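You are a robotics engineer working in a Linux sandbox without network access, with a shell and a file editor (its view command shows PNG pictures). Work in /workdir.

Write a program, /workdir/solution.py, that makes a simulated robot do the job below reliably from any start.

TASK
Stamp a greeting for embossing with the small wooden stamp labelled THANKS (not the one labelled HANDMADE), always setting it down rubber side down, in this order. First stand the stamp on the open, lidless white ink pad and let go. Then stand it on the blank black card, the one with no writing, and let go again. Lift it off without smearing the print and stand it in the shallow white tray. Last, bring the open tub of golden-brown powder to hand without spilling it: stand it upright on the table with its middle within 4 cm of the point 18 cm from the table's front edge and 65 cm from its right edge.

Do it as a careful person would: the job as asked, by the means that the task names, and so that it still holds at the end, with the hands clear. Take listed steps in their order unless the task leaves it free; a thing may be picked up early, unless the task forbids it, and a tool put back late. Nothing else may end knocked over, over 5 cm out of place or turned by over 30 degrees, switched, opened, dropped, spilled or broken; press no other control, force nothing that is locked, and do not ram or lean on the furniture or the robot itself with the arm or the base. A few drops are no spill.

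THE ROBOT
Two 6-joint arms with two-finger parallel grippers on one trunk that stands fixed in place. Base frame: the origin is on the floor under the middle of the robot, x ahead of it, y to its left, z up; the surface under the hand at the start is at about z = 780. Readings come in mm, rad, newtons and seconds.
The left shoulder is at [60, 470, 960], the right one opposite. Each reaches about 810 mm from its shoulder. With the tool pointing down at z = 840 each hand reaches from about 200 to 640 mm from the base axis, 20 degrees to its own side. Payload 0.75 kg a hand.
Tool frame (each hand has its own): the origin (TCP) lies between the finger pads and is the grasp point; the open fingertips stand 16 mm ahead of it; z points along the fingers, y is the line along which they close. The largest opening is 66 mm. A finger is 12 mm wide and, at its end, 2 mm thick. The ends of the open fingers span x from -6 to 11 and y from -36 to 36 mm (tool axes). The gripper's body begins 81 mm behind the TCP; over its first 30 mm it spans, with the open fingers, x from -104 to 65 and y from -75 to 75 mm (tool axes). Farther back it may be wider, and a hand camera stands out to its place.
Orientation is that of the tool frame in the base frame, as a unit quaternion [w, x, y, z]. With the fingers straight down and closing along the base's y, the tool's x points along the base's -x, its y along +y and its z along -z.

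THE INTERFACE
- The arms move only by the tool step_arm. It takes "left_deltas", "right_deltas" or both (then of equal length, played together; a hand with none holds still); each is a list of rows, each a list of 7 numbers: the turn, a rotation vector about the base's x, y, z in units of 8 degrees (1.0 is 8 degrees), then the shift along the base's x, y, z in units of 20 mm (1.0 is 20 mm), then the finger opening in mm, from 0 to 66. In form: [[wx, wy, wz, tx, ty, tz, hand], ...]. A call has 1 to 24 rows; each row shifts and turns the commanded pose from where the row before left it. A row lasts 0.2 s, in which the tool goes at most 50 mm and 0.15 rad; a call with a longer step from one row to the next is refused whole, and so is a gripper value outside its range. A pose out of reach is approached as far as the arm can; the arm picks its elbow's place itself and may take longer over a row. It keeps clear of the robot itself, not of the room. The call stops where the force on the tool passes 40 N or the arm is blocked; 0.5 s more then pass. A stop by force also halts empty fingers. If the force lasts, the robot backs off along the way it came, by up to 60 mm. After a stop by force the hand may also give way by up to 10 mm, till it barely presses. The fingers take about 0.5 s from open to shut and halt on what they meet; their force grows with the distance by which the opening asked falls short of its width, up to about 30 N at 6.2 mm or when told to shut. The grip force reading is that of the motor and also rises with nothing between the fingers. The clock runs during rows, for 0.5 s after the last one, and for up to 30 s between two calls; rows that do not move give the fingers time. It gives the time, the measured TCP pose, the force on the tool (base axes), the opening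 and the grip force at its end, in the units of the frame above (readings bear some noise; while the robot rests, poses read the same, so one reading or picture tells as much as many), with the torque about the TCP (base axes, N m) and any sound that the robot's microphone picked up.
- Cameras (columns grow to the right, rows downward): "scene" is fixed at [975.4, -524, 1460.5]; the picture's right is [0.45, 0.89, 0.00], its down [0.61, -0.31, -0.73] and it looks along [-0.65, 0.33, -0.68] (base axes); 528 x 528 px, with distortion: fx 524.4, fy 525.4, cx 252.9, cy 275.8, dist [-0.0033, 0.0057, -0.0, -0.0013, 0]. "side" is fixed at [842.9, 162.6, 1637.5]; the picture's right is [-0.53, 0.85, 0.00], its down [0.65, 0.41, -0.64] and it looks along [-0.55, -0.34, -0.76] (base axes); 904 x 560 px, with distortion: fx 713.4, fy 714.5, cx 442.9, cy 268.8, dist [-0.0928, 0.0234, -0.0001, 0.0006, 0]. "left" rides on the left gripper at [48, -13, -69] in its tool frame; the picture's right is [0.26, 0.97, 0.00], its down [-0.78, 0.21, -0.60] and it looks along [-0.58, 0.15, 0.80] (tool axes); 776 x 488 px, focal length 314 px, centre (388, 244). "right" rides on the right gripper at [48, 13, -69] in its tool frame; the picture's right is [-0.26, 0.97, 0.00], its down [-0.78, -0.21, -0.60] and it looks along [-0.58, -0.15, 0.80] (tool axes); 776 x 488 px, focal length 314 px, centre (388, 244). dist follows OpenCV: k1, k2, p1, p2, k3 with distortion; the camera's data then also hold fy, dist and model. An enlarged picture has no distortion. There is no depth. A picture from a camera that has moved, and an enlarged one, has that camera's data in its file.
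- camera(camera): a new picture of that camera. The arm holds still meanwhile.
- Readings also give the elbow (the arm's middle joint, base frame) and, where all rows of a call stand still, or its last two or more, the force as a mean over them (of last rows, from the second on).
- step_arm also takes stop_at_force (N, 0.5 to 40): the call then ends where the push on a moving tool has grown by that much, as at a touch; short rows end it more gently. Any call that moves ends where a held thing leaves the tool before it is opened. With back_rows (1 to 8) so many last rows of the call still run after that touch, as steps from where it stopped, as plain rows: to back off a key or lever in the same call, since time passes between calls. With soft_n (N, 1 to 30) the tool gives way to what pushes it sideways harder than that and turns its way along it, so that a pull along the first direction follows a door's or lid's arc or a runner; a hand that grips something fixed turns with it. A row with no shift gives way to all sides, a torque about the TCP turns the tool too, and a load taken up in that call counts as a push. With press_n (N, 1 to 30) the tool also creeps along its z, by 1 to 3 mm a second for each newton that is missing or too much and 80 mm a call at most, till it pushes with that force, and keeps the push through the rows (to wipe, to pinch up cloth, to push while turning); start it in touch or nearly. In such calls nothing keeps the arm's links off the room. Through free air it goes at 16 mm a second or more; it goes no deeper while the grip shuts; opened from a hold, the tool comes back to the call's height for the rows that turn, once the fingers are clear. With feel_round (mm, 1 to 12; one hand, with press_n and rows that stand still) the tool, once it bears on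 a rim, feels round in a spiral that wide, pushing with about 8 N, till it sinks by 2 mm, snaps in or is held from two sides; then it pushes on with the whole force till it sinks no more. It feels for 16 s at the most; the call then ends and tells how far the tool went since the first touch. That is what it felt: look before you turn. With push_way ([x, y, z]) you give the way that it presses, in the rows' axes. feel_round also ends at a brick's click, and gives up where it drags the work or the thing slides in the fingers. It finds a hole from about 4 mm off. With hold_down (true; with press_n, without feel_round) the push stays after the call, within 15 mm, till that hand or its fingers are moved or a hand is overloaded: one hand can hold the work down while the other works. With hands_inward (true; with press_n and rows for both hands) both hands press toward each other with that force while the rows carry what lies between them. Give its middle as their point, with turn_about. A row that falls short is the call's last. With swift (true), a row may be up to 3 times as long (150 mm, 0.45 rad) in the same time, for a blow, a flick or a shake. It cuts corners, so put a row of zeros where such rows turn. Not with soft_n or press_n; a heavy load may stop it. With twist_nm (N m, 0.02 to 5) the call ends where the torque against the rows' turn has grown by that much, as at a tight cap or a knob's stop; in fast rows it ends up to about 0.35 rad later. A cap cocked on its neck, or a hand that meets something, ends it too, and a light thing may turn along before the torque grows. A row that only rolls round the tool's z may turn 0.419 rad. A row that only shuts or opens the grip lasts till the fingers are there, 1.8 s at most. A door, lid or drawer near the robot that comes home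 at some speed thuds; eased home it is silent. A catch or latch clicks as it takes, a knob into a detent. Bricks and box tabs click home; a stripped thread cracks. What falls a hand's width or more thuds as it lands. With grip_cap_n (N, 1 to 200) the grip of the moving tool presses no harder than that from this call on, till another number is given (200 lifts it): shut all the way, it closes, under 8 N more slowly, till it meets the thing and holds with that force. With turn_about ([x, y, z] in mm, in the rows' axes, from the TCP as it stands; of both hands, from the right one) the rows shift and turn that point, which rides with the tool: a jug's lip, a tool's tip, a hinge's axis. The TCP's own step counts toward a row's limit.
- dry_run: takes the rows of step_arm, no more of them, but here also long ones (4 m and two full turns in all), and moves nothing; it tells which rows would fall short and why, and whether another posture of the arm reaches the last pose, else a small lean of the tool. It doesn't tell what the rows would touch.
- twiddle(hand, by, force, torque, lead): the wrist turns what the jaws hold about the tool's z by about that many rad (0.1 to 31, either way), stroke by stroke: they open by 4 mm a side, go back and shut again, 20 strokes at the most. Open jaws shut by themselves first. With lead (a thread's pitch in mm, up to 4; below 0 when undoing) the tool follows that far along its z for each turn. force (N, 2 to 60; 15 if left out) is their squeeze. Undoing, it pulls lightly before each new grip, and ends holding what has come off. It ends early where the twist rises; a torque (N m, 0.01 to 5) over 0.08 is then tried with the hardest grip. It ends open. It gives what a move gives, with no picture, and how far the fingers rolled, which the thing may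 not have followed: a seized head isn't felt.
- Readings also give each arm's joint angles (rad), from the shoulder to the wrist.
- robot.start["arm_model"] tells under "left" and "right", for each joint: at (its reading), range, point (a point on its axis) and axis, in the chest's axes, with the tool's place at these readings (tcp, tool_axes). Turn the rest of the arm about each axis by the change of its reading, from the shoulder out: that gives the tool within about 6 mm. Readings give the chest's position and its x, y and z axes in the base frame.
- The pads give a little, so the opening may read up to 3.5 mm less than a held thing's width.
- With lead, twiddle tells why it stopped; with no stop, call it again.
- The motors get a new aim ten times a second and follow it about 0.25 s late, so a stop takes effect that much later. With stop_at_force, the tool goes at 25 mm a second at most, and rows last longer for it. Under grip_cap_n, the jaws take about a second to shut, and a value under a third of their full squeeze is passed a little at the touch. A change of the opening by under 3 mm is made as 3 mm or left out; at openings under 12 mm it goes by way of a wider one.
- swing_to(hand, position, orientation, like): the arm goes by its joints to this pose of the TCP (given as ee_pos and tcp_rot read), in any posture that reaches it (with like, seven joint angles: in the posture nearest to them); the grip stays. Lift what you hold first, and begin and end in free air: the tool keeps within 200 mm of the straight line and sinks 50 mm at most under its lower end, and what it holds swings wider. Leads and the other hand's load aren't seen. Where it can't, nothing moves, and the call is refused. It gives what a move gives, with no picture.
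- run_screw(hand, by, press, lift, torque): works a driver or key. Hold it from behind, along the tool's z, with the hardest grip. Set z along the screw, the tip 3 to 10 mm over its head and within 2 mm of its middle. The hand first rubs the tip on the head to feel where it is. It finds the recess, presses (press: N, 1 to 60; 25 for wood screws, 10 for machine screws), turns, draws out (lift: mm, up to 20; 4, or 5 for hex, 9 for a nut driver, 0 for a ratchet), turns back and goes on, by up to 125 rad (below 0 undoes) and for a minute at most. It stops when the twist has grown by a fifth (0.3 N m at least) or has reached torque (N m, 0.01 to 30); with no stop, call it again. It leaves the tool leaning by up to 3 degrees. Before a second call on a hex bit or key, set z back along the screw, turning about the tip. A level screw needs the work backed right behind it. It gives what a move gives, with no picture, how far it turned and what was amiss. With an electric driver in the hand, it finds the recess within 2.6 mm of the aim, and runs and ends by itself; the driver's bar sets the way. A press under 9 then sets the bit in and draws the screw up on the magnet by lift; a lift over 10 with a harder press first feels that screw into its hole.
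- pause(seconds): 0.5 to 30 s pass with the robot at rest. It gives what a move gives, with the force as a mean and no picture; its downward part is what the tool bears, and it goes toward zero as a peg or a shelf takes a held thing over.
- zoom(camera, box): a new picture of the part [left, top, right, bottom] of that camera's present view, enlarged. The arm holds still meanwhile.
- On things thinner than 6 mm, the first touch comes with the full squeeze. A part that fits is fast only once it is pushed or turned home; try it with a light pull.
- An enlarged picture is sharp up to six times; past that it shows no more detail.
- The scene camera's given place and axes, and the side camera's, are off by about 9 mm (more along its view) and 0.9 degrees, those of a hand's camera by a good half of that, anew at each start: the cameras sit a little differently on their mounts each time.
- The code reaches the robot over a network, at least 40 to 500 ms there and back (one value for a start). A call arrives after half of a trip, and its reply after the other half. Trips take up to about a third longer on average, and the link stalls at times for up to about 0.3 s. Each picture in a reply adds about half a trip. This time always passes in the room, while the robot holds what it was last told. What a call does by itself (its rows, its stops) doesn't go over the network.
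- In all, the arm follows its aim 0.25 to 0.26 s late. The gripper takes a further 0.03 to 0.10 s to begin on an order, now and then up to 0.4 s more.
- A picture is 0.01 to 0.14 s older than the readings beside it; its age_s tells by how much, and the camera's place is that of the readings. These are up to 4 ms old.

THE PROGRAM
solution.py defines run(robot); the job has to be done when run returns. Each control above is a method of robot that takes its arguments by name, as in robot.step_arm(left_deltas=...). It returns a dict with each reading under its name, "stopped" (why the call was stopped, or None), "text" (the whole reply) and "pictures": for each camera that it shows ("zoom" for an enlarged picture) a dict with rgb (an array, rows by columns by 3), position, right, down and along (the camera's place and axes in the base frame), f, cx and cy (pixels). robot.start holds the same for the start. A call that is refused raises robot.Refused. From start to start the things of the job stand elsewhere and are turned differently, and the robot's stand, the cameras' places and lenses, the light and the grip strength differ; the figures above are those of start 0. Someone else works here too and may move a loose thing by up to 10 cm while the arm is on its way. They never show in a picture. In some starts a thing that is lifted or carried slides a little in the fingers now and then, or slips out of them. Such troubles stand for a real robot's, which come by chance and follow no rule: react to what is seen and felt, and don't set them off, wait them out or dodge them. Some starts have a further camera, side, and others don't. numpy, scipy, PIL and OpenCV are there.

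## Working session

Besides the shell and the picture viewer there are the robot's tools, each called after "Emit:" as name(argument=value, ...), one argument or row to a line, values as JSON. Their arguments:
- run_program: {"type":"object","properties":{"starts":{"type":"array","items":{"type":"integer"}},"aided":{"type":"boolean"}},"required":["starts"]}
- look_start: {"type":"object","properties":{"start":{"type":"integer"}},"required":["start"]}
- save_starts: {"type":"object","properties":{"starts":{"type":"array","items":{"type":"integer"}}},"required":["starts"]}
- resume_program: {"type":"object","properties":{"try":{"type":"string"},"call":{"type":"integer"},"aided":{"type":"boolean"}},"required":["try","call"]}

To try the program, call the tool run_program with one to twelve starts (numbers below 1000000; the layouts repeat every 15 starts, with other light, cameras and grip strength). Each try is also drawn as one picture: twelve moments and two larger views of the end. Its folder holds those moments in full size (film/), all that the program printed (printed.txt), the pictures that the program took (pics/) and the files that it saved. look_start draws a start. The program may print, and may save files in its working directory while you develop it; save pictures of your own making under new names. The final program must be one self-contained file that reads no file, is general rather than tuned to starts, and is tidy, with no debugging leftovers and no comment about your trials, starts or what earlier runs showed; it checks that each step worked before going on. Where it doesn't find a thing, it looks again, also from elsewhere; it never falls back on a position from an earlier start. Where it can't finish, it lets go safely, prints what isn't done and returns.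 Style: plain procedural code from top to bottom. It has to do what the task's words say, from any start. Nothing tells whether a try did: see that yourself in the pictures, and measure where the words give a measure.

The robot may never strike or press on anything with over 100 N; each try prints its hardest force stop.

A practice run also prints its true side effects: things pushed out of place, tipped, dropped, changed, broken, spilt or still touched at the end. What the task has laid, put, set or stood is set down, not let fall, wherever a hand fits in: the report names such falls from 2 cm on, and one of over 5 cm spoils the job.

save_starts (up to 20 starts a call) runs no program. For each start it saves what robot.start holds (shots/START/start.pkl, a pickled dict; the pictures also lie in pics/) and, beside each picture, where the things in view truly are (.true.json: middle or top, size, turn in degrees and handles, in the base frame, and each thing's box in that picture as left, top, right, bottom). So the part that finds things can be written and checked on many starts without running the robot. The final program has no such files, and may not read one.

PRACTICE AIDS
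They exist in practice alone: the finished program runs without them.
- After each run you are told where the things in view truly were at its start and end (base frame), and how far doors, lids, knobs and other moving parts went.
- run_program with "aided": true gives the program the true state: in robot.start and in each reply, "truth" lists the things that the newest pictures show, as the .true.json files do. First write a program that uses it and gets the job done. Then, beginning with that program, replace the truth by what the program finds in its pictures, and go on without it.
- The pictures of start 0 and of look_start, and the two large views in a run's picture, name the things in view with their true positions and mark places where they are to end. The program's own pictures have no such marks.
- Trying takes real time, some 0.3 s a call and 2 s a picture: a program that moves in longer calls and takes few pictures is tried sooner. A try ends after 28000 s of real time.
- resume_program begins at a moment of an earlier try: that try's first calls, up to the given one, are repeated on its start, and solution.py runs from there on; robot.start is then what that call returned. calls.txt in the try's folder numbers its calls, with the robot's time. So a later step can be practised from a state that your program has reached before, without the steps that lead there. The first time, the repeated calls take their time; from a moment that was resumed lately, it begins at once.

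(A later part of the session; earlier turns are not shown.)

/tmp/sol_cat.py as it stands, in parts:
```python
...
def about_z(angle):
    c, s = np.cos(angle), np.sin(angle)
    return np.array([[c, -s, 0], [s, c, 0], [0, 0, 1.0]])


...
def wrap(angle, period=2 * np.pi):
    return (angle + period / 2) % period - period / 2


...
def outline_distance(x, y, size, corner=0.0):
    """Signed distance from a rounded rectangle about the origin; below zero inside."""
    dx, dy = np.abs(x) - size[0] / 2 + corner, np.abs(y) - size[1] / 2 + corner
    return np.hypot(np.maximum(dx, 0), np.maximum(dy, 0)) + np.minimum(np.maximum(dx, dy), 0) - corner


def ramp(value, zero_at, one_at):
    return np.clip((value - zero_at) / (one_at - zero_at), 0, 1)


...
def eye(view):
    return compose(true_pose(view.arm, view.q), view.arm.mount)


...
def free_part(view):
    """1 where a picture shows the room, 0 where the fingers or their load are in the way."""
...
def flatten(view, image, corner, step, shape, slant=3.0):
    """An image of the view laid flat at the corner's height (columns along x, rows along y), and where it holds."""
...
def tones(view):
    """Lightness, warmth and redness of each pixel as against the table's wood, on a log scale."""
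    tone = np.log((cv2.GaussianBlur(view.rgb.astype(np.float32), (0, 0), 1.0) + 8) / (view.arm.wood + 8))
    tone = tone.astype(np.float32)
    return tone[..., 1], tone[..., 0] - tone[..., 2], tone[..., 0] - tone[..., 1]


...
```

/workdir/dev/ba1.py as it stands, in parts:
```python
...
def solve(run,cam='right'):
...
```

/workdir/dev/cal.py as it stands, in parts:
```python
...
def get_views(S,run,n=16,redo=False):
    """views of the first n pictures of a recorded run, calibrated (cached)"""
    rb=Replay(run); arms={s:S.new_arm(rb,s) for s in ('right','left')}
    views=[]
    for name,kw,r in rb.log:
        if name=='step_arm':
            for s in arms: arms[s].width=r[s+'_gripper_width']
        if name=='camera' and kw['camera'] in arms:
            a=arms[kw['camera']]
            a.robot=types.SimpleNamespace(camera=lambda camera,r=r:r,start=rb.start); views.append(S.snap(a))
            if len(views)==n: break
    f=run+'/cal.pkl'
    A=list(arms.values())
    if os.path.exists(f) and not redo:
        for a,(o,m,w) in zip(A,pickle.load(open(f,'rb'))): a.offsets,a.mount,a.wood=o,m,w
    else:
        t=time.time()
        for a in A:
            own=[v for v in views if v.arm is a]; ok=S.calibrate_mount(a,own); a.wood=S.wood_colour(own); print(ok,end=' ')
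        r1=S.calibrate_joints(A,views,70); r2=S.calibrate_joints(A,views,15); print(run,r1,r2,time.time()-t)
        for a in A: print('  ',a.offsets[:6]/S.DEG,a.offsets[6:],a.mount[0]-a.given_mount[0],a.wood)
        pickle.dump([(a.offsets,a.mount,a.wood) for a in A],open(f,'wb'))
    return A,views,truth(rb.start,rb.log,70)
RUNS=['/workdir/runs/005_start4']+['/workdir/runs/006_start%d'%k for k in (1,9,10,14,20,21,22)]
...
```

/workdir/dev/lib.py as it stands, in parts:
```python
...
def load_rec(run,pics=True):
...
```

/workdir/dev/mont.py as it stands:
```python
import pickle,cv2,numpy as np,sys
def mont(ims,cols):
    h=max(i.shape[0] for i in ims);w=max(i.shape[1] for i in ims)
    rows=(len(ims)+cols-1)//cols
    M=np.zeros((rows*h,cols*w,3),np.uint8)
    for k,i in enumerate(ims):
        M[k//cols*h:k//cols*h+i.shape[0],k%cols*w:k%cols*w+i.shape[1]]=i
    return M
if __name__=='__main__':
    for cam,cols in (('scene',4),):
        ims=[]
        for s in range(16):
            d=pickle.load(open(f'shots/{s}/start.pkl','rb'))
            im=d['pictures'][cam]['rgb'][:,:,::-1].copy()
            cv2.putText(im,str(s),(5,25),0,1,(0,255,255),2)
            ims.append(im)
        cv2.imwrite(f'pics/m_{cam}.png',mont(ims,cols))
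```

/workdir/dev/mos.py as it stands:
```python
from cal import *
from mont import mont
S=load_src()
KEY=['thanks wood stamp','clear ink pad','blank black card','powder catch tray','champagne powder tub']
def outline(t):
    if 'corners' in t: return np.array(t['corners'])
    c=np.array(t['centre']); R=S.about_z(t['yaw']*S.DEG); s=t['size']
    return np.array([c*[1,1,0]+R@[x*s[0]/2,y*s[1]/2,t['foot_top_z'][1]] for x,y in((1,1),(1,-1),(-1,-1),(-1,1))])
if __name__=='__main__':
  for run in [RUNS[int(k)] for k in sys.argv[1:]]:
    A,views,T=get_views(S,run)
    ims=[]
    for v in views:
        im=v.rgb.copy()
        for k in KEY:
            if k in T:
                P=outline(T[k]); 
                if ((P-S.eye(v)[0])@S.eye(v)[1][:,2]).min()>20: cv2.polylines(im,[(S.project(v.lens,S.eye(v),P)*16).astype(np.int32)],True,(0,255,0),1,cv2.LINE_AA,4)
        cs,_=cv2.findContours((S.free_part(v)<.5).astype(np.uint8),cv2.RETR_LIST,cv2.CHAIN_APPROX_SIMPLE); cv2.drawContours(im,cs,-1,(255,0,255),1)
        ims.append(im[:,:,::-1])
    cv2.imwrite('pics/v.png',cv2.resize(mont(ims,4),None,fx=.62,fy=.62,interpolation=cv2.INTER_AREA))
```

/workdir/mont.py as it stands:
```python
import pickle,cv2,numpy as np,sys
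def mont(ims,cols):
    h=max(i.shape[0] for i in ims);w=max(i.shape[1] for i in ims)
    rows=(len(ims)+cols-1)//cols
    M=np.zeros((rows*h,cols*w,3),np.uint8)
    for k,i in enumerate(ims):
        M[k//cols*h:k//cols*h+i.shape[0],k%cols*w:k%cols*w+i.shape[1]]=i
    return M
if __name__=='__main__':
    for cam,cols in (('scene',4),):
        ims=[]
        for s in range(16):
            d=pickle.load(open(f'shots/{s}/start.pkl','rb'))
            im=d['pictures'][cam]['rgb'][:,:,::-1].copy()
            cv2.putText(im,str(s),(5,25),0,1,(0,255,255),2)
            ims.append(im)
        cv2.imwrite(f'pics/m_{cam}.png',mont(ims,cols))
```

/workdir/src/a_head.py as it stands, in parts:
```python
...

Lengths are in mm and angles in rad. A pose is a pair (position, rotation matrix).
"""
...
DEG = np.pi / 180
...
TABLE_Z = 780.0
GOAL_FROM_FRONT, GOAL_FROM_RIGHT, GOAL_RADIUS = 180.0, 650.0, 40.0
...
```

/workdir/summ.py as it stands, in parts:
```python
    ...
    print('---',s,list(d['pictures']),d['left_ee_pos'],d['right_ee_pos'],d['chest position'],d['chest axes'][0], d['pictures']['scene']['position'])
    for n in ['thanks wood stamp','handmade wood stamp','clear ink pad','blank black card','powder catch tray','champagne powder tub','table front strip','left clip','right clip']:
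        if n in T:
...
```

View /workdir/pics/v.png

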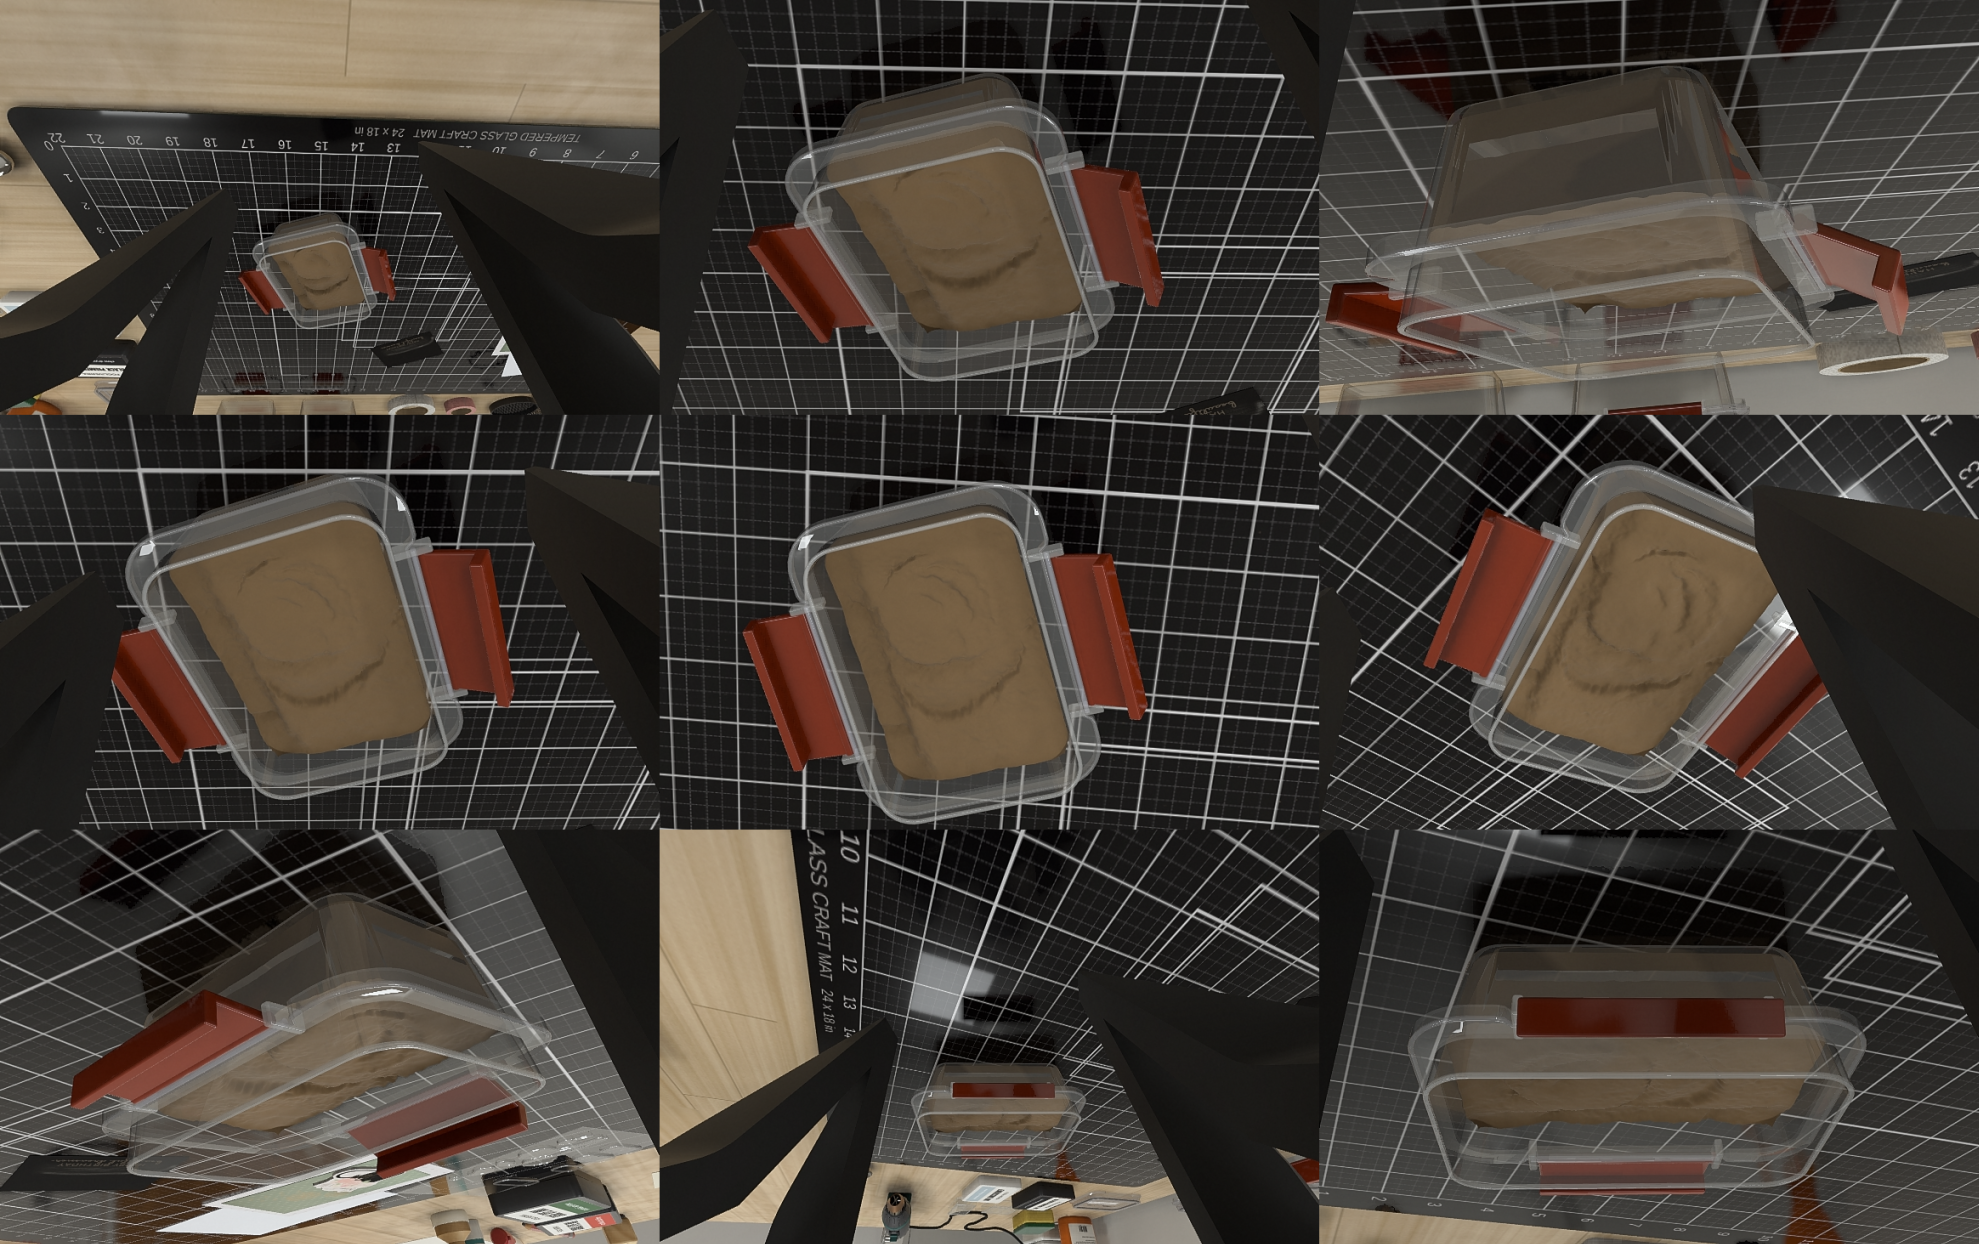

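```bash
cd /workdir && python3 - <<'EOF'
import sys; sys.path.insert(0,'dev')
from cal import *
for s in range(20):
    d=pickle.load(open(f'shots/{s}/start.pkl','rb')); p=d['pictures']['scene']
    print(s,np.array(p['position']),np.array(p['along']),p['f'],p['rgb'].shape,'side' in d['pictures'],d['pictures']['right']['f'],d['pictures']['right']['rgb'].shape,p.get('dist'))
for run in RUNS:
    st,log=load_rec(run,False); T={}
    for i,r in enumerate([st]+[l[2] for l in log]):
        for t in r.get('truth') or []:
            c=t.get('centre')
            if c and t['name'] in T and np.linalg.norm(np.subtract(c,T[t['name']]['centre']))>3: print(run,i,t['name'],T[t['name']]['centre'],T[t['name']].get('yaw'),c,t.get('yaw'))
            T[t['name']]=t
EOF
```

```text
0 [ 975.4 -524.  1460.5] [-0.65  0.33 -0.68] 524.4 (528, 528, 3) True 313.6 (488, 776, 3) [-0.    0.01 -0.   -0.    0.  ]
1 [ 838.6  251.1 1549.9] [-0.61 -0.34 -0.72] 485.5 (528, 528, 3) True 313.6 (488, 776, 3) [-0.    0.01 -0.   -0.    0.  ]
2 [ 893.3 -276.4 1681.5] [-0.49  0.12 -0.86] 526.2 (528, 528, 3) True 313.6 (488, 776, 3) [-0.    0.01 -0.   -0.    0.  ]
3 [ 841.9 -655.2 1504.7] [-0.48  0.49 -0.73] 532.8 (528, 528, 3) True 313.6 (488, 776, 3) [-0.    0.01 -0.   -0.    0.  ]
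4 [ 719.2  550.6 1558.4] [-0.28 -0.65 -0.71] 596.3 (528, 528, 3) True 313.6 (488, 776, 3) [-0.    0.01 -0.   -0.    0.  ]
5 [ 958.1  950.1 1729.3] [-0.39 -0.73 -0.56] 727.2 (528, 528, 3) True 313.6 (488, 776, 3) [-0.    0.01 -0.   -0.    0.  ]
6 [ 730.8 -715.2 1457.3] [-0.44  0.57 -0.69] 545.0 (528, 528, 3) True 313.6 (488, 776, 3) [-0.    0.01 -0.   -0.    0.  ]
7 [ 852.  -356.8 1631.4] [-0.48  0.21 -0.85] 523.6 (528, 528, 3) True 313.6 (488, 776, 3) [-0.    0.01 -0.   -0.    0.  ]
8 [ 778.9  631.5 1396. ] [-0.45 -0.72 -0.52] 469.3 (528, 528, 3) True 313.6 (488, 776, 3) [-0.    0.01 -0.   -0.    0.  ]
9 [ 809.3 -666.2 1498.6] [-0.41  0.55 -0.73] 559.3 (528, 528, 3) True 313.6 (488, 776, 3) [-0.    0.01 -0.   -0.    0.  ]
10 [ 359.6  664.  1535.4] [-0.02 -0.72 -0.7 ] 585.1 (528, 528, 3) True 313.6 (488, 776, 3) [-0.    0.01 -0.   -0.    0.  ]
11 [ 870.4 -514.5 1549.6] [-0.53  0.37 -0.77] 489.9 (528, 528, 3) True 313.6 (488, 776, 3) [-0.    0.01 -0.   -0.    0.  ]
12 [ 839.7 -351.8 1535.3] [-0.53  0.31 -0.79] 533.6 (528, 528, 3) True 313.6 (488, 776, 3) [-0.    0.01 -0.   -0.    0.  ]
13 [ 889.8  530.7 1371.2] [-0.59 -0.67 -0.46] 435.6 (528, 528, 3) True 313.6 (488, 776, 3) [-0.    0.01 -0.   -0.    0.  ]
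14 [ 868.4 -802.2 1867.5] [-0.4   0.5  -0.77] 727.2 (528, 528, 3) True 313.6 (488, 776, 3) [-0.    0.01 -0.   -0.    0.  ]
15 [-214.7 -185.7 1667.2] [ 0.6   0.16 -0.79] 430.1 (528, 528, 3) True 313.6 (488, 776, 3) [-0.    0.01 -0.   -0.    0.  ]
16 [-248.1 -414.7 1394. ] [ 0.67  0.5  -0.55] 479.3 (528, 528, 3) True 313.6 (488, 776, 3) [-0.    0.01 -0.   -0.    0.  ]
17 [ 730.4 -794.3 1407.4] [-0.39  0.68 -0.62] 549.9 (528, 528, 3) True 313.6 (488, 776, 3) [-0.    0.01 -0.   -0.    0.  ]
18 [1036.6   58.8 1565.4] [-0.67 -0.19 -0.71] 506.6 (528, 528, 3) True 313.6 (488, 776, 3) [-0.    0.01 -0.   -0.    0.  ]
19 [1038.5  -59.6 1625.7] [-0.64 -0.06 -0.77] 558.8 (528, 528, 3) True 313.6 (488, 776, 3) [-0.    0.01 -0.   -0.    0.  ]
```

```bash
cd /workdir && python3 - <<'EOF'
s=open('src/a_head.py').read()
s+='''
# The things. Each has its own axes: x along its length, z up, the origin in the middle of its top.
STAMP_SIZE, STAMP_HEIGHT = (50.0, 28.0), 26.0
TUB_RIM, TUB_CORNER, TUB_HEIGHT = (100.0, 67.0), 12.0, 42.0
# For each thing: outline, height of its top and of the face to stand the stamp on, and the size of that face.
THINGS = {"stamp": SimpleNamespace(size=STAMP_SIZE, top=STAMP_HEIGHT),
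          "pad": SimpleNamespace(size=(98.0, 68.0), top=15.0, floor=15.0, room=(77.0, 47.0)),
          "card": SimpleNamespace(size=(82.0, 66.0), top=0.4, floor=0.4, room=(82.0, 66.0)),
          "tray": SimpleNamespace(size=(189.0, 140.0), top=21.0, floor=3.0, room=(150.0, 100.0)),
          "tub": SimpleNamespace(size=(110.0, 126.0), top=TUB_HEIGHT)}
# How they look from above: a height, and zones (colour, least share of it, outline, hole) that must all fit.
LOOKS = {"stamp": (26.0, [("ink", 0.3, (30, 8), None), ("wood", 0.5, (46, 24), (36, 14))]),
         "pad": (15.0, [("cream", 0.3, (72, 43), None), ("white", 0.5, (90, 60), None),
                        ("cool", 0.1, (92, 62), (80, 50)), ("not white", 0.5, (122, 92), (100, 70))]),
         "card": (0.0, [("black", 0.5, (79, 63), None), ("not black", 0.5, (103, 87), (85, 69))]),
         "tray": (19.0, [("white", 0.5, (183, 134), None), ("white", 0.5, (183, 134), (160, 110)),
                         ("not white", 0.5, (215, 166), (193, 144))]),
         "tub": (31.0, [("powder", 0.4, (88, 55), None), ("not powder", 0.5, (124, 90), (98, 65)),
                        ("red", 0.05, (50, 122), (60, 90))])}
# The outlines of the letters T, H, A (with its hole), N, K and S on the label, as x, y in tenths of a mm.
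LETTERS = [[-116, 46, -158, 46, -158, 29, -146, 29, -146, -46, -127, -46, -127, 29, -116, 29],
           [-110, 46, -110, -46, -91, -46, -91, -5, -82, -5, -82, -46, -62, -46, -62, 46, -82, 46, -82, 13,
            -91, 13, -91, 46],
           [-47, 46, -56, -46, -38, -46, -37, -31, -26, -31, -24, -46, -6, -46, -15, 46],
           [-31, 30, -27, -16, -35, -16],
           [1, 46, 1, -46, 20, -46, 20, -3, 29, -46, 48, -46, 48, 46, 30, 46, 29, 6, 21, 46],
           [57, 46, 57, -46, 76, -46, 76, -4, 87, -46, 106, -46, 93, 3, 104, 46, 85, 46, 76, 12, 76, 46],
           [128, 48, 118, 45, 112, 40, 108, 33, 108, 21, 113, 7, 134, -14, 136, -27, 132, -30, 127, -28,
            126, -12, 108, -12, 108, -27, 115, -42, 124, -46, 136, -47, 145, -44, 150, -39, 154, -27,
            154, -13, 149, -1, 129, 19, 126, 27, 128, 31, 133, 31, 135, 20, 153, 20, 152, 35, 147, 43, 138, 47]]
'''
open('src/a_head.py','w').write(s)
EOF
cat > src/d_see.py <<'EOF'


# ---------------------------------------------------------------- finding things

def colour_share(colour, light, warm, red):
    """How well these tones match a colour, from 0 to 1."""
    if colour.startswith("not "):
        return 1 - colour_share(colour[4:], light, warm, red)
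    if colour == "black":
        return ramp(light, -0.8, -1.1) * ramp(red, 0.25, 0.1)
    if colour == "ink":
        return ramp(light, -0.15, -0.5) * ramp(red, 0.2, 0.1)
    if colour == "wood":
        return ramp(np.abs(warm - 0.03), 0.18, 0.12) * ramp(light, -0.55, -0.3)
    if colour == "table":
        return ramp(np.abs(warm), 0.14, 0.06) * ramp(light, -0.45, -0.15)
    if colour == "powder":
        return ramp(warm, 0.04, 0.11) * ramp(red, 0.3, 0.2) * ramp(light, -0.15, -0.3) * ramp(light, -1.3, -1.0)
    if colour == "red":
        return ramp(red, 0.2, 0.4)
    white = ramp(warm, -0.09, -0.17) * ramp(light, -0.8, -0.55)
    cool = ramp(warm, -0.26, -0.31)
    return white * {"white": 1, "cool": cool, "cream": 1 - cool}[colour]


def chart(views, colours, corner, step, shape):
    """Maps of colours as seen from above, merged over the views, and where they hold."""
    sums, weights = np.zeros((len(colours), *shape), np.float32), np.zeros(shape, np.float32)
    rows, columns = np.ogrid[:shape[0], :shape[1]]
    for view in views:
        flat, seen = flatten(view, np.dstack(tones(view)), corner, step, shape, slant=2.0)
        x, y, z = corner - eye(view)[0]
        weight = seen * (z ** 2 / (z ** 2 + (x + step * columns) ** 2 + (y + step * rows) ** 2)) ** 3
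        sums += [weight * colour_share(colour, *flat.transpose(2, 0, 1)) for colour in colours]
        weights += weight
    return sums / np.maximum(weights, 1e-6), (weights > 0).astype(np.float32)


def candidates(name, views, near, radius, level=TABLE_Z, count=1):
    """The places about a point that look most like a thing: its pose, how well it fits and how much of it shows."""
    height, zones = LOOKS[name]
    step = 2.0
    half = int(np.hypot(*np.max([zone[2] for zone in zones], axis=0)) / 2 / step) + 1
    inner = (np.broadcast_to(radius, 2) / step).astype(int)
    corner = np.r_[near[:2] - (inner + half) * step, level + height]
    maps, seen = chart(views, [zone[0] for zone in zones], corner, step, tuple(2 * (inner + half)[::-1] + 1))
    maps = [(shares - zone[1]) / (1 - zone[1]) * seen for shares, zone in zip(maps, zones)]
    y, x = np.mgrid[-half:half + 1, -half:half + 1] * step

    def stencils(angle):
        u, v = x * np.cos(angle) + y * np.sin(angle), y * np.cos(angle) - x * np.sin(angle)
        for _, _, outline, hole in zones:
            zone = ramp(outline_distance(u, v, outline, outline[1] / 10), 1, -1)
            zone *= ramp(outline_distance(u, v, hole, hole[1] / 10), -1, 1) if hole else 1
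            yield (zone / zone.sum()).astype(np.float32)

    def score(layers, angle, window=np.s_[:, :]):
        parts = [cv2.matchTemplate(layer[window], stencil, cv2.TM_CCORR) for layer, stencil in zip(layers, stencils(angle))]
        return np.prod(np.maximum(parts, 1e-3), axis=0) ** (1 / len(parts))

    angles = np.arange(0, 180, 7.5) * DEG
    scores = np.array([score(maps, angle) for angle in angles])
    found = []
    for _ in range(count):
        k, row, column = np.unravel_index(scores.argmax(), scores.shape)
        scores[:, max(row - 12, 0):row + 13, max(column - 12, 0):column + 13] = 0
        row, column = max(row - 2, 0), max(column - 2, 0)
        window = np.s_[row:row + 2 * half + 5, column:column + 2 * half + 5]
        fine = angles[k] + np.arange(-6, 7) * DEG
        close = np.array([score(maps, angle, window) for angle in fine])
        k, down, across = np.unravel_index(close.argmax(), close.shape)
        shown = score([seen] * len(zones), fine[k], window)[down, across]
        place = np.r_[corner[:2] + (np.array([column + across, row + down]) + half) * step, level + THINGS[name].top]
        found.append(((place, about_z(fine[k])), close.max() / shown, shown))
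    return found


def find_goal(views):
    """Where the tub is to stand, measured from the table's front and right edges; None if they are not seen."""
    step, shape, corner = 2.0, (600, 400), np.array([0.0, -1300.0, TABLE_Z])
    (table,), seen = chart(views, ["table"], corner, step, shape)
    rows, columns = np.nonzero(seen)
    places, values = corner[:2] + np.c_[columns, rows] * step, table[rows, columns]

    def edge(chosen, angles):
        best = (0.0, None, None)
        for angle in angles:
            normal = np.array([np.cos(angle), np.sin(angle)])
            along = places[chosen] @ normal
            cells = ((along - along.min()) / step).astype(int)
            counts = np.convolve(np.bincount(cells), np.ones(5), "valid")
            means = np.convolve(np.bincount(cells, values[chosen]), np.ones(5), "valid") / np.maximum(counts, 1)
            rise = (means[5:] - means[:-5]) * (np.minimum(counts[5:], counts[:-5]) > 150)
            if rise.max() > best[0]:
                best = rise.max(), normal, along.min() + (rise.argmax() + 5) * step
        return best

    rise, ahead, front = edge((places[:, 1] > -850) & (places[:, 0] < 450), np.arange(-15, 15.1, 0.5) * DEG)
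    if rise < 0.3:
        return None
    depth = places @ ahead - front
    square = np.arctan2(ahead[1], ahead[0]) + np.arange(88, 92.1, 0.5) * DEG
    rise, leftward, right = edge((depth > 20) & (depth < 260) & (places[:, 1] < -600), square)
    if rise < 0.3:
        return None
    return np.r_[np.linalg.solve([ahead, leftward], [front + GOAL_FROM_FRONT, right + GOAL_FROM_RIGHT]), TABLE_Z]
EOF
cat > dev/det.py <<'EOF'
from mos import *
NAMES=dict(zip(['stamp','pad','card','tray','tub'],KEY))
def tpose(name,T):
    t=T[NAMES[name]]; c=np.array(t['centre'],float)
    if 'corners' in t: d=np.subtract(t['own_corners'][1],t['own_corners'][0]); yaw=np.arctan2(d[1],d[0])
    else: yaw=t['yaw']*S.DEG+(np.pi/2 if name=='tub' else 0); c[2]=t['foot_top_z'][1]
    return c,yaw
if __name__=='__main__':
  for run in RUNS:
    A,views,T=get_views(S,run); print(run)
    for name in NAMES:
        t=time.time(); F=S.candidates(name,views,np.array([500,0.]),(320,620),count=3)
        c,yaw=tpose(name,T)
        print('  %5s %.1fs'%(name,time.time()-t),*['%s %.1f fit %.2f sh %.2f |'%((p[0]-c)[:2].round(0),S.wrap(np.arctan2(p[1][1,0],p[1][0,0])-yaw,np.pi)/S.DEG,f,s) for p,f,s in F])
    t=time.time(); g=S.find_goal(views); print('  goal',g-np.array(T['table front strip']['top'])-[50,-150,0],time.time()-t)
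EOF
python3 dev/det.py
```

```text
/workdir/runs/005_start4
  stamp 1.0s [277. 432.] -11.5 fit 0.69 sh 1.00 | [-201.  706.] -73.0 fit 0.68 sh 1.00 | [-199. -390.] -77.0 fit 0.67 sh 1.00 |
    pad 1.6s [-2.  2.] 0.5 fit 0.71 sh 1.00 | [386. 306.] 28.5 fit 0.49 sh 1.00 | [ 6. 22.] 1.5 fit 0.43 sh 1.00 |
   card 1.0s [-4.  2.] 1.2 fit 0.98 sh 1.00 | [368. -24.] -1.8 fit 0.48 sh 1.00 | [154. 138.] -0.8 fit 0.47 sh 1.00 |
   tray 1.5s [-5.  4.] 0.5 fit 0.98 sh 1.00 | [-13. -18.] 0.5 fit 0.59 sh 1.00 | [ 5. 26.] -0.5 fit 0.57 sh 1.00 |
    tub 1.1s [5. 3.] 0.0 fit 0.90 sh 1.00 | [13. 25.] 5.5 fit 0.56 sh 1.00 | [ -3. -19.] 10.0 fit 0.52 sh 1.00 |
  goal [-7.36  3.93  0.  ] 0.6175754070281982
/workdir/runs/006_start1
  stamp 0.8s [162. 727.] -12.0 fit 0.78 sh 0.91 | [-222.  203.] 63.0 fit 0.68 sh 1.00 | [258. 515.] -19.5 fit 0.67 sh 1.00 |
    pad 1.4s [ 2. -3.] -1.0 fit 0.70 sh 0.89 | [ 384. -379.] -4.0 fit 0.54 sh 1.00 | [322. 385.] -6.0 fit 0.41 sh 1.00 |
   card 0.9s [0. 0.] 0.2 fit 1.00 sh 1.00 | [ 438. -512.] -6.8 fit 0.57 sh 0.89 | [162. 138.] 88.2 fit 0.49 sh 1.00 |
   tray 1.1s [466. 310.] -65.0 fit 0.76 sh 0.98 | [4. 0.] -2.0 fit 0.97 sh 0.66 | [ 402. -130.] 32.5 fit 0.53 sh 1.00 |
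    tub 0.8s [ 1. -3.] -2.5 fit 0.84 sh 1.00 | [23.  5.] -1.5 fit 0.52 sh 1.00 | [-21. -11.] -6.5 fit 0.51 sh 1.00 |
  goal [ 1.39 -2.    0.  ] 0.4653196334838867
/workdir/runs/006_start9
  stamp 0.5s [-231.  692.] 49.0 fit 0.81 sh 1.00 | [-231.  714.] 49.0 fit 0.78 sh 1.00 | [-3.  0.] -0.5 fit 0.75 sh 1.00 |
    pad 1.1s [-3. -2.] 1.5 fit 0.77 sh 1.00 | [385. 380.] 60.5 fit 0.46 sh 1.00 | [437. 166.] 62.5 fit 0.41 sh 1.00 |
   card 0.8s [-2.  0.] 0.2 fit 0.99 sh 1.00 | [-4. 22.] 1.2 fit 0.54 sh 1.00 | [ -2. -22.] -0.8 fit 0.52 sh 1.00 |
   tray 1.3s [-3.  1.] 0.5 fit 0.98 sh 1.00 | [ 353. -117.] 45.5 fit 0.60 sh 0.95 | [ 19. -13.] 1.5 fit 0.57 sh 1.00 |
    tub 1.0s [5. 2.] 1.0 fit 0.85 sh 1.00 | [27. -2.] 6.5 fit 0.57 sh 1.00 | [-17.   6.] 1.0 fit 0.53 sh 1.00 |
  goal [-5.  4.  0.] 0.5835466384887695
/workdir/runs/006_start10
  stamp 0.6s [0. 0.] 0.5 fit 0.74 sh 1.00 | [314. 582.] 13.5 fit 0.73 sh 1.00 | [-68.  78.] 79.0 fit 0.65 sh 1.00 |
    pad 1.1s [-1. -1.] 0.5 fit 0.56 sh 1.00 | [269. 197.] -6.5 fit 0.48 sh 1.00 | [-5. 19.] -0.5 fit 0.39 sh 1.00 |
   card 0.7s [0. 0.] 0.2 fit 1.00 sh 1.00 | [ 434. -526.] -12.3 fit 0.56 sh 0.99 | [ 436. -504.] -10.3 fit 0.56 sh 1.00 |
   tray 1.1s [ 2. -1.] -0.5 fit 0.97 sh 0.92 | [448. 305.] 7.0 fit 0.74 sh 1.00 | [448. 327.] 7.0 fit 0.69 sh 0.99 |
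    tub 0.8s [9. 1.] -0.5 fit 0.87 sh 1.00 | [ 19. -21.] -12.5 fit 0.49 sh 1.00 | [-1. 23.] -14.5 fit 0.48 sh 1.00 |
  goal [287.66  -1.2    0.  ] 0.503669261932373
/workdir/runs/006_start14
  stamp 0.8s [239. 561.] -40.0 fit 0.70 sh 1.00 | [-245.  121.] 61.0 fit 0.70 sh 0.95 | [5. 5.] -0.5 fit 0.66 sh 1.00 |
    pad 1.5s [2. 4.] 1.0 fit 0.75 sh 1.00 | [ 394. -382.] 74.5 fit 0.53 sh 1.00 | [316. 382.] 86.5 fit 0.43 sh 1.00 |
   card 1.0s [2. 4.] 1.2 fit 0.99 sh 1.00 | [160. 142.] -1.8 fit 0.50 sh 1.00 | [ 2. 26.] 0.2 fit 0.53 sh 1.00 |
   tray 1.5s [2. 3.] 0.5 fit 0.98 sh 1.00 | [-2. 25.] -0.5 fit 0.60 sh 1.00 | [  4. -19.] -0.5 fit 0.59 sh 1.00 |
    tub 1.1s [11.  6.] 2.5 fit 0.86 sh 1.00 | [33. -6.] 16.5 fit 0.51 sh 1.00 | [-11.  20.] 7.0 fit 0.44 sh 1.00 |
  goal [ 1.01 11.32  0.  ] 0.654273271560669
/workdir/runs/006_start20
  stamp 0.7s [168. 690.] -81.5 fit 0.76 sh 1.00 | [2. 0.] 0.0 fit 0.70 sh 1.00 | [146. 656.] 19.5 fit 0.69 sh 1.00 |
    pad 1.2s [ 3. -1.] 1.0 fit 0.77 sh 0.89 | [439. 249.] -81.5 fit 0.43 sh 1.00 | [397. 459.] -83.5 fit 0.43 sh 1.00 |
   card 0.8s [0. 0.] 0.2 fit 0.99 sh 1.00 | [160. 142.] -89.8 fit 0.50 sh 1.00 | [ 0. 22.] 0.2 fit 0.54 sh 1.00 |
   tray 1.4s [0. 0.] -1.0 fit 0.97 sh 0.98 | [470. -80.] -71.5 fit 0.61 sh 1.00 | [ -2. -22.] 0.0 fit 0.59 sh 0.99 |
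    tub 1.2s [7. 1.] 1.0 fit 0.95 sh 1.00 | [29. -5.] 3.0 fit 0.62 sh 1.00 | [-15.   9.] -0.0 fit 0.58 sh 1.00 |
  goal [-1.    0.66  0.  ] 0.6646904945373535
/workdir/runs/006_start21
  stamp 0.8s [188. 801.] 29.0 fit 0.74 sh 1.00 | [12. 17.] -1.0 fit 0.74 sh 1.00 | [180. 835.] -87.5 fit 0.74 sh 1.00 |
    pad 1.4s [ 435. -348.] 81.5 fit 0.51 sh 1.00 | [369. 418.] -85.5 fit 0.51 sh 1.00 | [7. 4.] -1.0 fit 0.54 sh 0.82 |
   card 0.9s [ 6. -2.] 0.2 fit 1.00 sh 1.00 | [ 446. -512.] -6.3 fit 0.58 sh 1.00 | [ 440. -534.] -16.8 fit 0.56 sh 1.00 |
   tray 1.5s [ 7. -1.] 0.0 fit 0.98 sh 1.00 | [435. 337.] 18.0 fit 0.77 sh 1.00 | [435. 359.] 18.0 fit 0.77 sh 1.00 |
    tub 1.2s [12. -7.] -1.0 fit 0.85 sh 1.00 | [  6. -27.] 7.5 fit 0.57 sh 1.00 | [20. 17.] -9.5 fit 0.50 sh 1.00 |
  goal [ 2.34 -3.42  0.  ] 0.6376667022705078
/workdir/runs/006_start22
  stamp 0.7s [-3. -2.] -1.0 fit 0.76 sh 1.00 | [157. 740.] 22.5 fit 0.72 sh 1.00 | [175. 772.] -83.5 fit 0.71 sh 1.00 |
    pad 1.3s [ 0. -3.] 1.5 fit 0.68 sh 0.97 | [390. 367.] 70.5 fit 0.49 sh 1.00 | [430. 155.] 73.5 fit 0.41 sh 1.00 |
   card 0.7s [-2. -2.] 0.2 fit 1.00 sh 1.00 | [-4. 20.] 1.2 fit 0.53 sh 1.00 | [ -2. -24.] -0.8 fit 0.53 sh 1.00 |
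   tray 1.3s [-1. -2.] -1.0 fit 0.98 sh 1.00 | [ 329. -118.] -66.5 fit 0.57 sh 0.99 | [ -7. -24.] 0.0 fit 0.59 sh 1.00 |
    tub 1.0s [ 1. -3.] 2.5 fit 0.92 sh 1.00 | [23.  5.] -0.0 fit 0.59 sh 1.00 | [-21. -11.] -2.0 fit 0.54 sh 1.00 |
  goal [-7.    2.66  0.  ] 0.47371912002563477
```

```bash
cd /workdir && cat > dev/mos2.py <<'EOF'
from det import *
ims=[]
for k in map(int,sys.argv[1:]):
    A,views,T=get_views(S,RUNS[k])
    corner,step,shape=np.array([50,-1150,780.]),2.,(880,400)
    acc=np.zeros(shape+(3,)); W=np.zeros(shape); rows,cols=np.ogrid[:shape[0],:shape[1]]
    for v in views:
        f,seen=S.flatten(v,(v.rgb/v.arm.wood*[190,165,130]).astype(np.float32),corner,step,shape,slant=2.)
        x,y,z=corner-S.eye(v)[0]; w=seen*(z**2/(z**2+(x+step*cols)**2+(y+step*rows)**2))**3
        acc+=f*w[...,None]; W+=w
    ims.append(np.clip(acc/np.maximum(W,1e-6)[...,None],0,255).astype(np.uint8)[::-1,:,::-1])
cv2.imwrite('pics/v.png',mont(ims,4))
EOF
python3 dev/mos2.py 3 6 0 1
```

```text
(no output)
```

View /workdir/pics/v.png

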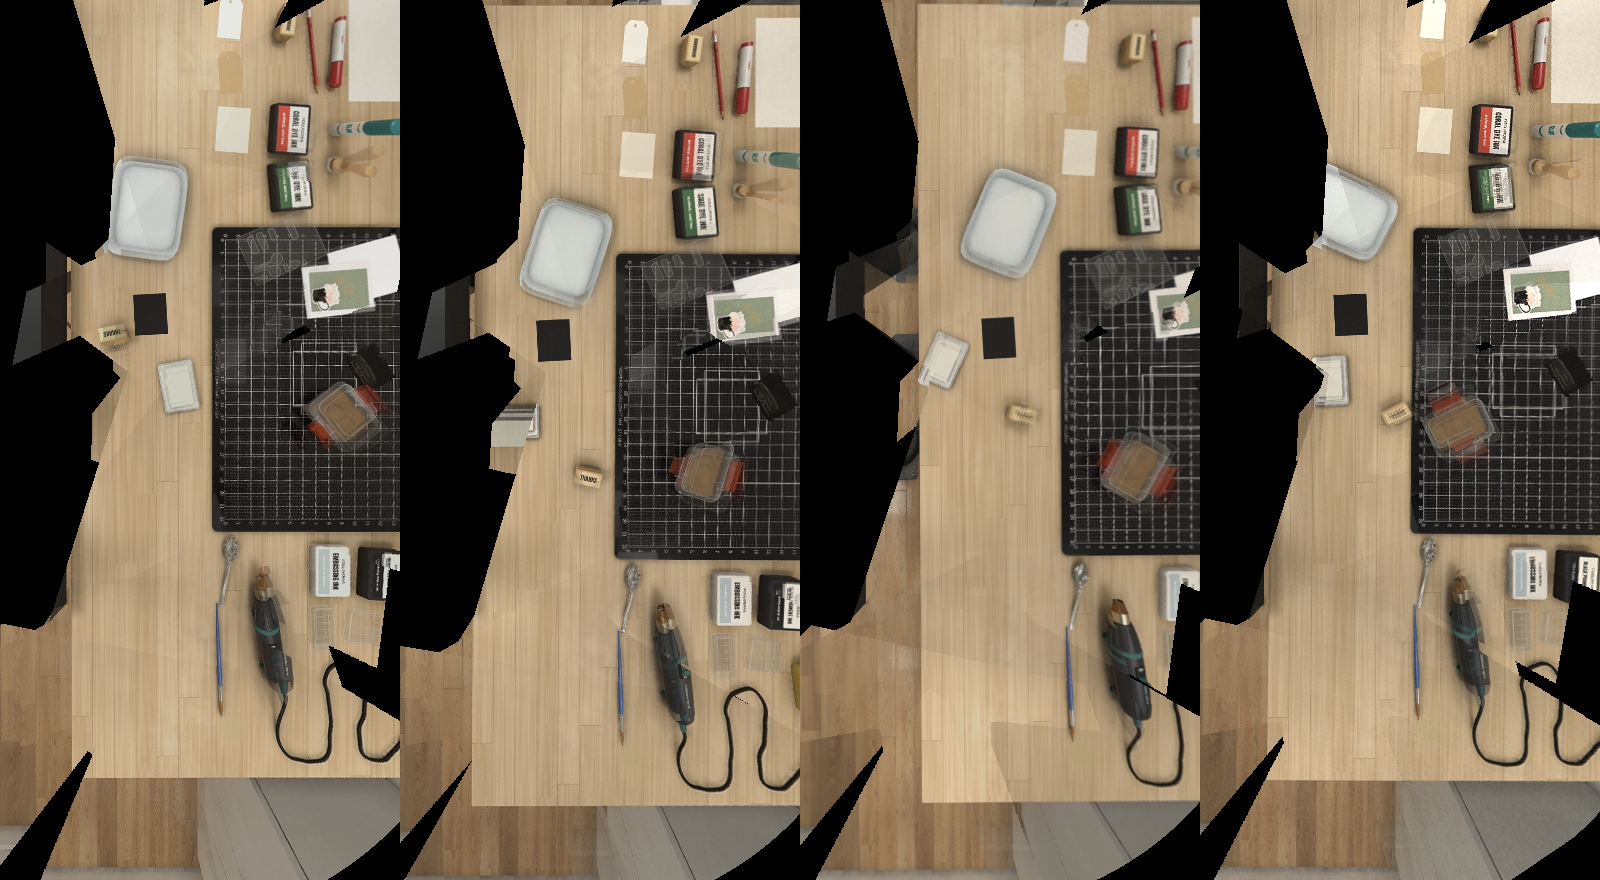

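```bash
cd /workdir && cat > dev/hull.py <<'EOF'
from det import *
A,views,T=get_views(S,RUNS[4])
S.FINGER_HULL=np.array([[10, -1.5, 16.5], [-3, -1.5, 16.5], [10, 3, 16.5], [-3, 3, 16.5],
                        [17, 1, -22], [-16, 1, -22], [17, 19, -22], [-16, 19, -22],
                        [27, 4, -60], [-30, 4, -60], [27, 37, -60], [-30, 37, -60]], float)
ims=[]
def show(v,im):
    cs,_=cv2.findContours((S.free_part(v)<.5).astype(np.uint8),cv2.RETR_LIST,cv2.CHAIN_APPROX_SIMPLE); cv2.drawContours(im,cs,-1,(255,0,255),1); ims.append(im[:,:,::-1])
for a in A:
    own=[v for v in views if v.arm is a]; show(own[0],np.sort([v.rgb for v in own],axis=0)[-2].copy())
log=pickle.load(open('runs/003_start1/log.pkl','rb'))
print(type(log),len(log),type(log[0]),[type(x) for x in log[0]] if isinstance(log[0],tuple) else log[0].keys())
cv2.imwrite('pics/v.png',mont(ims,2))
EOF
python3 dev/hull.py; cat dev/base.py | head -30; cat dev/e2.py; ls runs/003_start1/pics | grep png | tr '\n' ' '
```

```text
<class 'tuple'> 2 <class 'dict'> dict_keys(['stopped', 'text', 'time', 'left_ee_pos', 'left_tcp_rot', 'left_wrist_force', 'left_ft_torque', 'left_gripper_width', 'left_finger_force', 'left_joint angles', 'left_elbow', 'right_ee_pos', 'right_tcp_rot', 'right_wrist_force', 'right_ft_torque', 'right_gripper_width', 'right_finger_force', 'right_joint angles', 'right_elbow', 'chest position', 'chest axes', 'truth', 'pictures', 'arm_model'])
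import numpy as np, cv2, pickle, time
from scipy.spatial.transform import Rotation as Rot
def LOG(*a): print(*a,file=open('dbg.txt','a'))
def qmat(q): return Rot.from_quat([q[1],q[2],q[3],q[0]]).as_matrix()
def rotv(v): return Rot.from_rotvec(v).as_matrix()
def logr(R): return Rot.from_matrix(R).as_rotvec()
DOWN=np.diag([-1.,1,-1])
def tool(yaw,tilt=0):
    return rotv([0,0,np.radians(yaw)])@rotv([0,-np.radians(tilt),0])@DOWN
class S: pass
def init(robot):
    s=S(); s.robot=robot; s.last=robot.start; s.log=[]
    s.cmd={h:(np.array(robot.start[h+'_ee_pos'],float),qmat(robot.start[h+'_tcp_rot'])) for h in('left','right')}
    s.grip={'left':66,'right':66}
    return s
def pose(r,h): return np.array(r[h+'_ee_pos'],float),qmat(r[h+'_tcp_rot'])
def move(s,h,p,R,step=30,hold=1,**kw):
    p0,R0=s.cmd[h]; d=np.array(p,float)-p0; w=logr(R@R0.T)
    n=int(max(1,np.ceil(np.linalg.norm(d)/step),np.ceil(np.linalg.norm(w)/0.12)))
    rows=[list(w/n/np.radians(8))+list(d/n/20)+[s.grip[h]]]*n+[[0]*6+[s.grip[h]]]*hold
    for i in range(0,len(rows),24):
        r=s.robot.step_arm(**{h+'_deltas':rows[i:i+24]},**kw)
        if r['stopped']: print('STOP',r['stopped']); break
    s.cmd[h]=(np.array(p,float),R); s.last=r
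    pm,Rm=pose(r,h)
    LOG(h,'t',r['time'],'cmd',np.round(p,1),'err',np.round(pm-p,1),'rot',np.round(np.degrees(logr(Rm@R.T)),2),'F',r[h+'_wrist_force'],'w',r[h+'_gripper_width'],list(r.get('pictures',{})))
    return r
def snap(s,cam,tag='',box=None):
    r=s.robot.camera(camera=cam) if box is None else s.robot.zoom(camera=cam,box=box)
    rec=dict(s.last); rec.update(r); rec['tag']=tag; rec['cam']=cam; rec['cmd']=dict(s.cmd)
def run(robot):
    s=init(robot)
    T={t['name']:t for t in robot.start['truth']}
    cx,cy,_=T['blank black card']['centre']
    def rad(h,p): return np.degrees(np.arctan2(p[1]-(470 if h=='left' else -470),p[0]-60))
    move(s,'left',[330,400,1040],tool(0))
    for p,y,t in [([400,-400,1020],0,0),([400,-400,1020],-20,-20),([380,-250,1000],0,-15),([cx-20,cy-30,960],0,5),([cx-20,cy-30,900],0,0),([cx,cy,850],0,0),([cx,cy,870],0,0),([cx,cy,850],-60,0),([cx,cy,850],50,0),([cx,cy,850],0,25),
                  ([cx,cy+120,900],0,25),([600,-250,950],0,20),([640,-300,900],0,25),([520,-330,880],0,25),([450,-300,880],60,0),([450,-300,880],-60,0),([300,-220,860],0,0),([300,-220,880],-70,0),([380,-550,1000],0,-10),([350,-720,1000],0,0),([350,-850,1000],-30,0)]:
        move(s,'right',p,tool(rad('right',p)+y,t)); snap(s,'right',f'{p} {y} {t}')
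    move(s,'right',[330,-450,1040],tool(0))
    for p,y,t in [([400,400,1020],0,0),([400,250,1000],0,-15),([400,150,1000],30,-10),([cx,cy+120,980],0,10),([cx-20,cy+40,920],0,25),([cx,cy,860],0,28),([cx,cy,880],0,28),([cx,cy,860],20,32),([cx,cy+120,900],0,15),([cx+50,cy+120,900],-50,5),([400,150,900],0,25),([400,150,900],60,0),([500,150,900],0,25)]:
        move(s,'left',p,tool(rad('left',p)+y,t)); snap(s,'left',f'{p} {y} {t}')
    dump(s)
000_left.png 000_right.png 000_scene.png 000_side.png 003_right.png 006_right.png 008_right.png 010_right.png 013_right.png 015_right.png 017_right.png 020_right.png 022_right.png 025_right.png 027_right.png 030_right.png 032_right.png 034_right.png 037_right.png 039_right.png 042_right.png 044_right.png 047_right.png 049_right.png 051_right.png 055_left.png 057_left.png 060_left.png 062_left.png 064_left.png 067_left.png 069_left.png 071_left.png 073_left.png 076_left.png 078_left.png 081_left.png 083_left.png 
```

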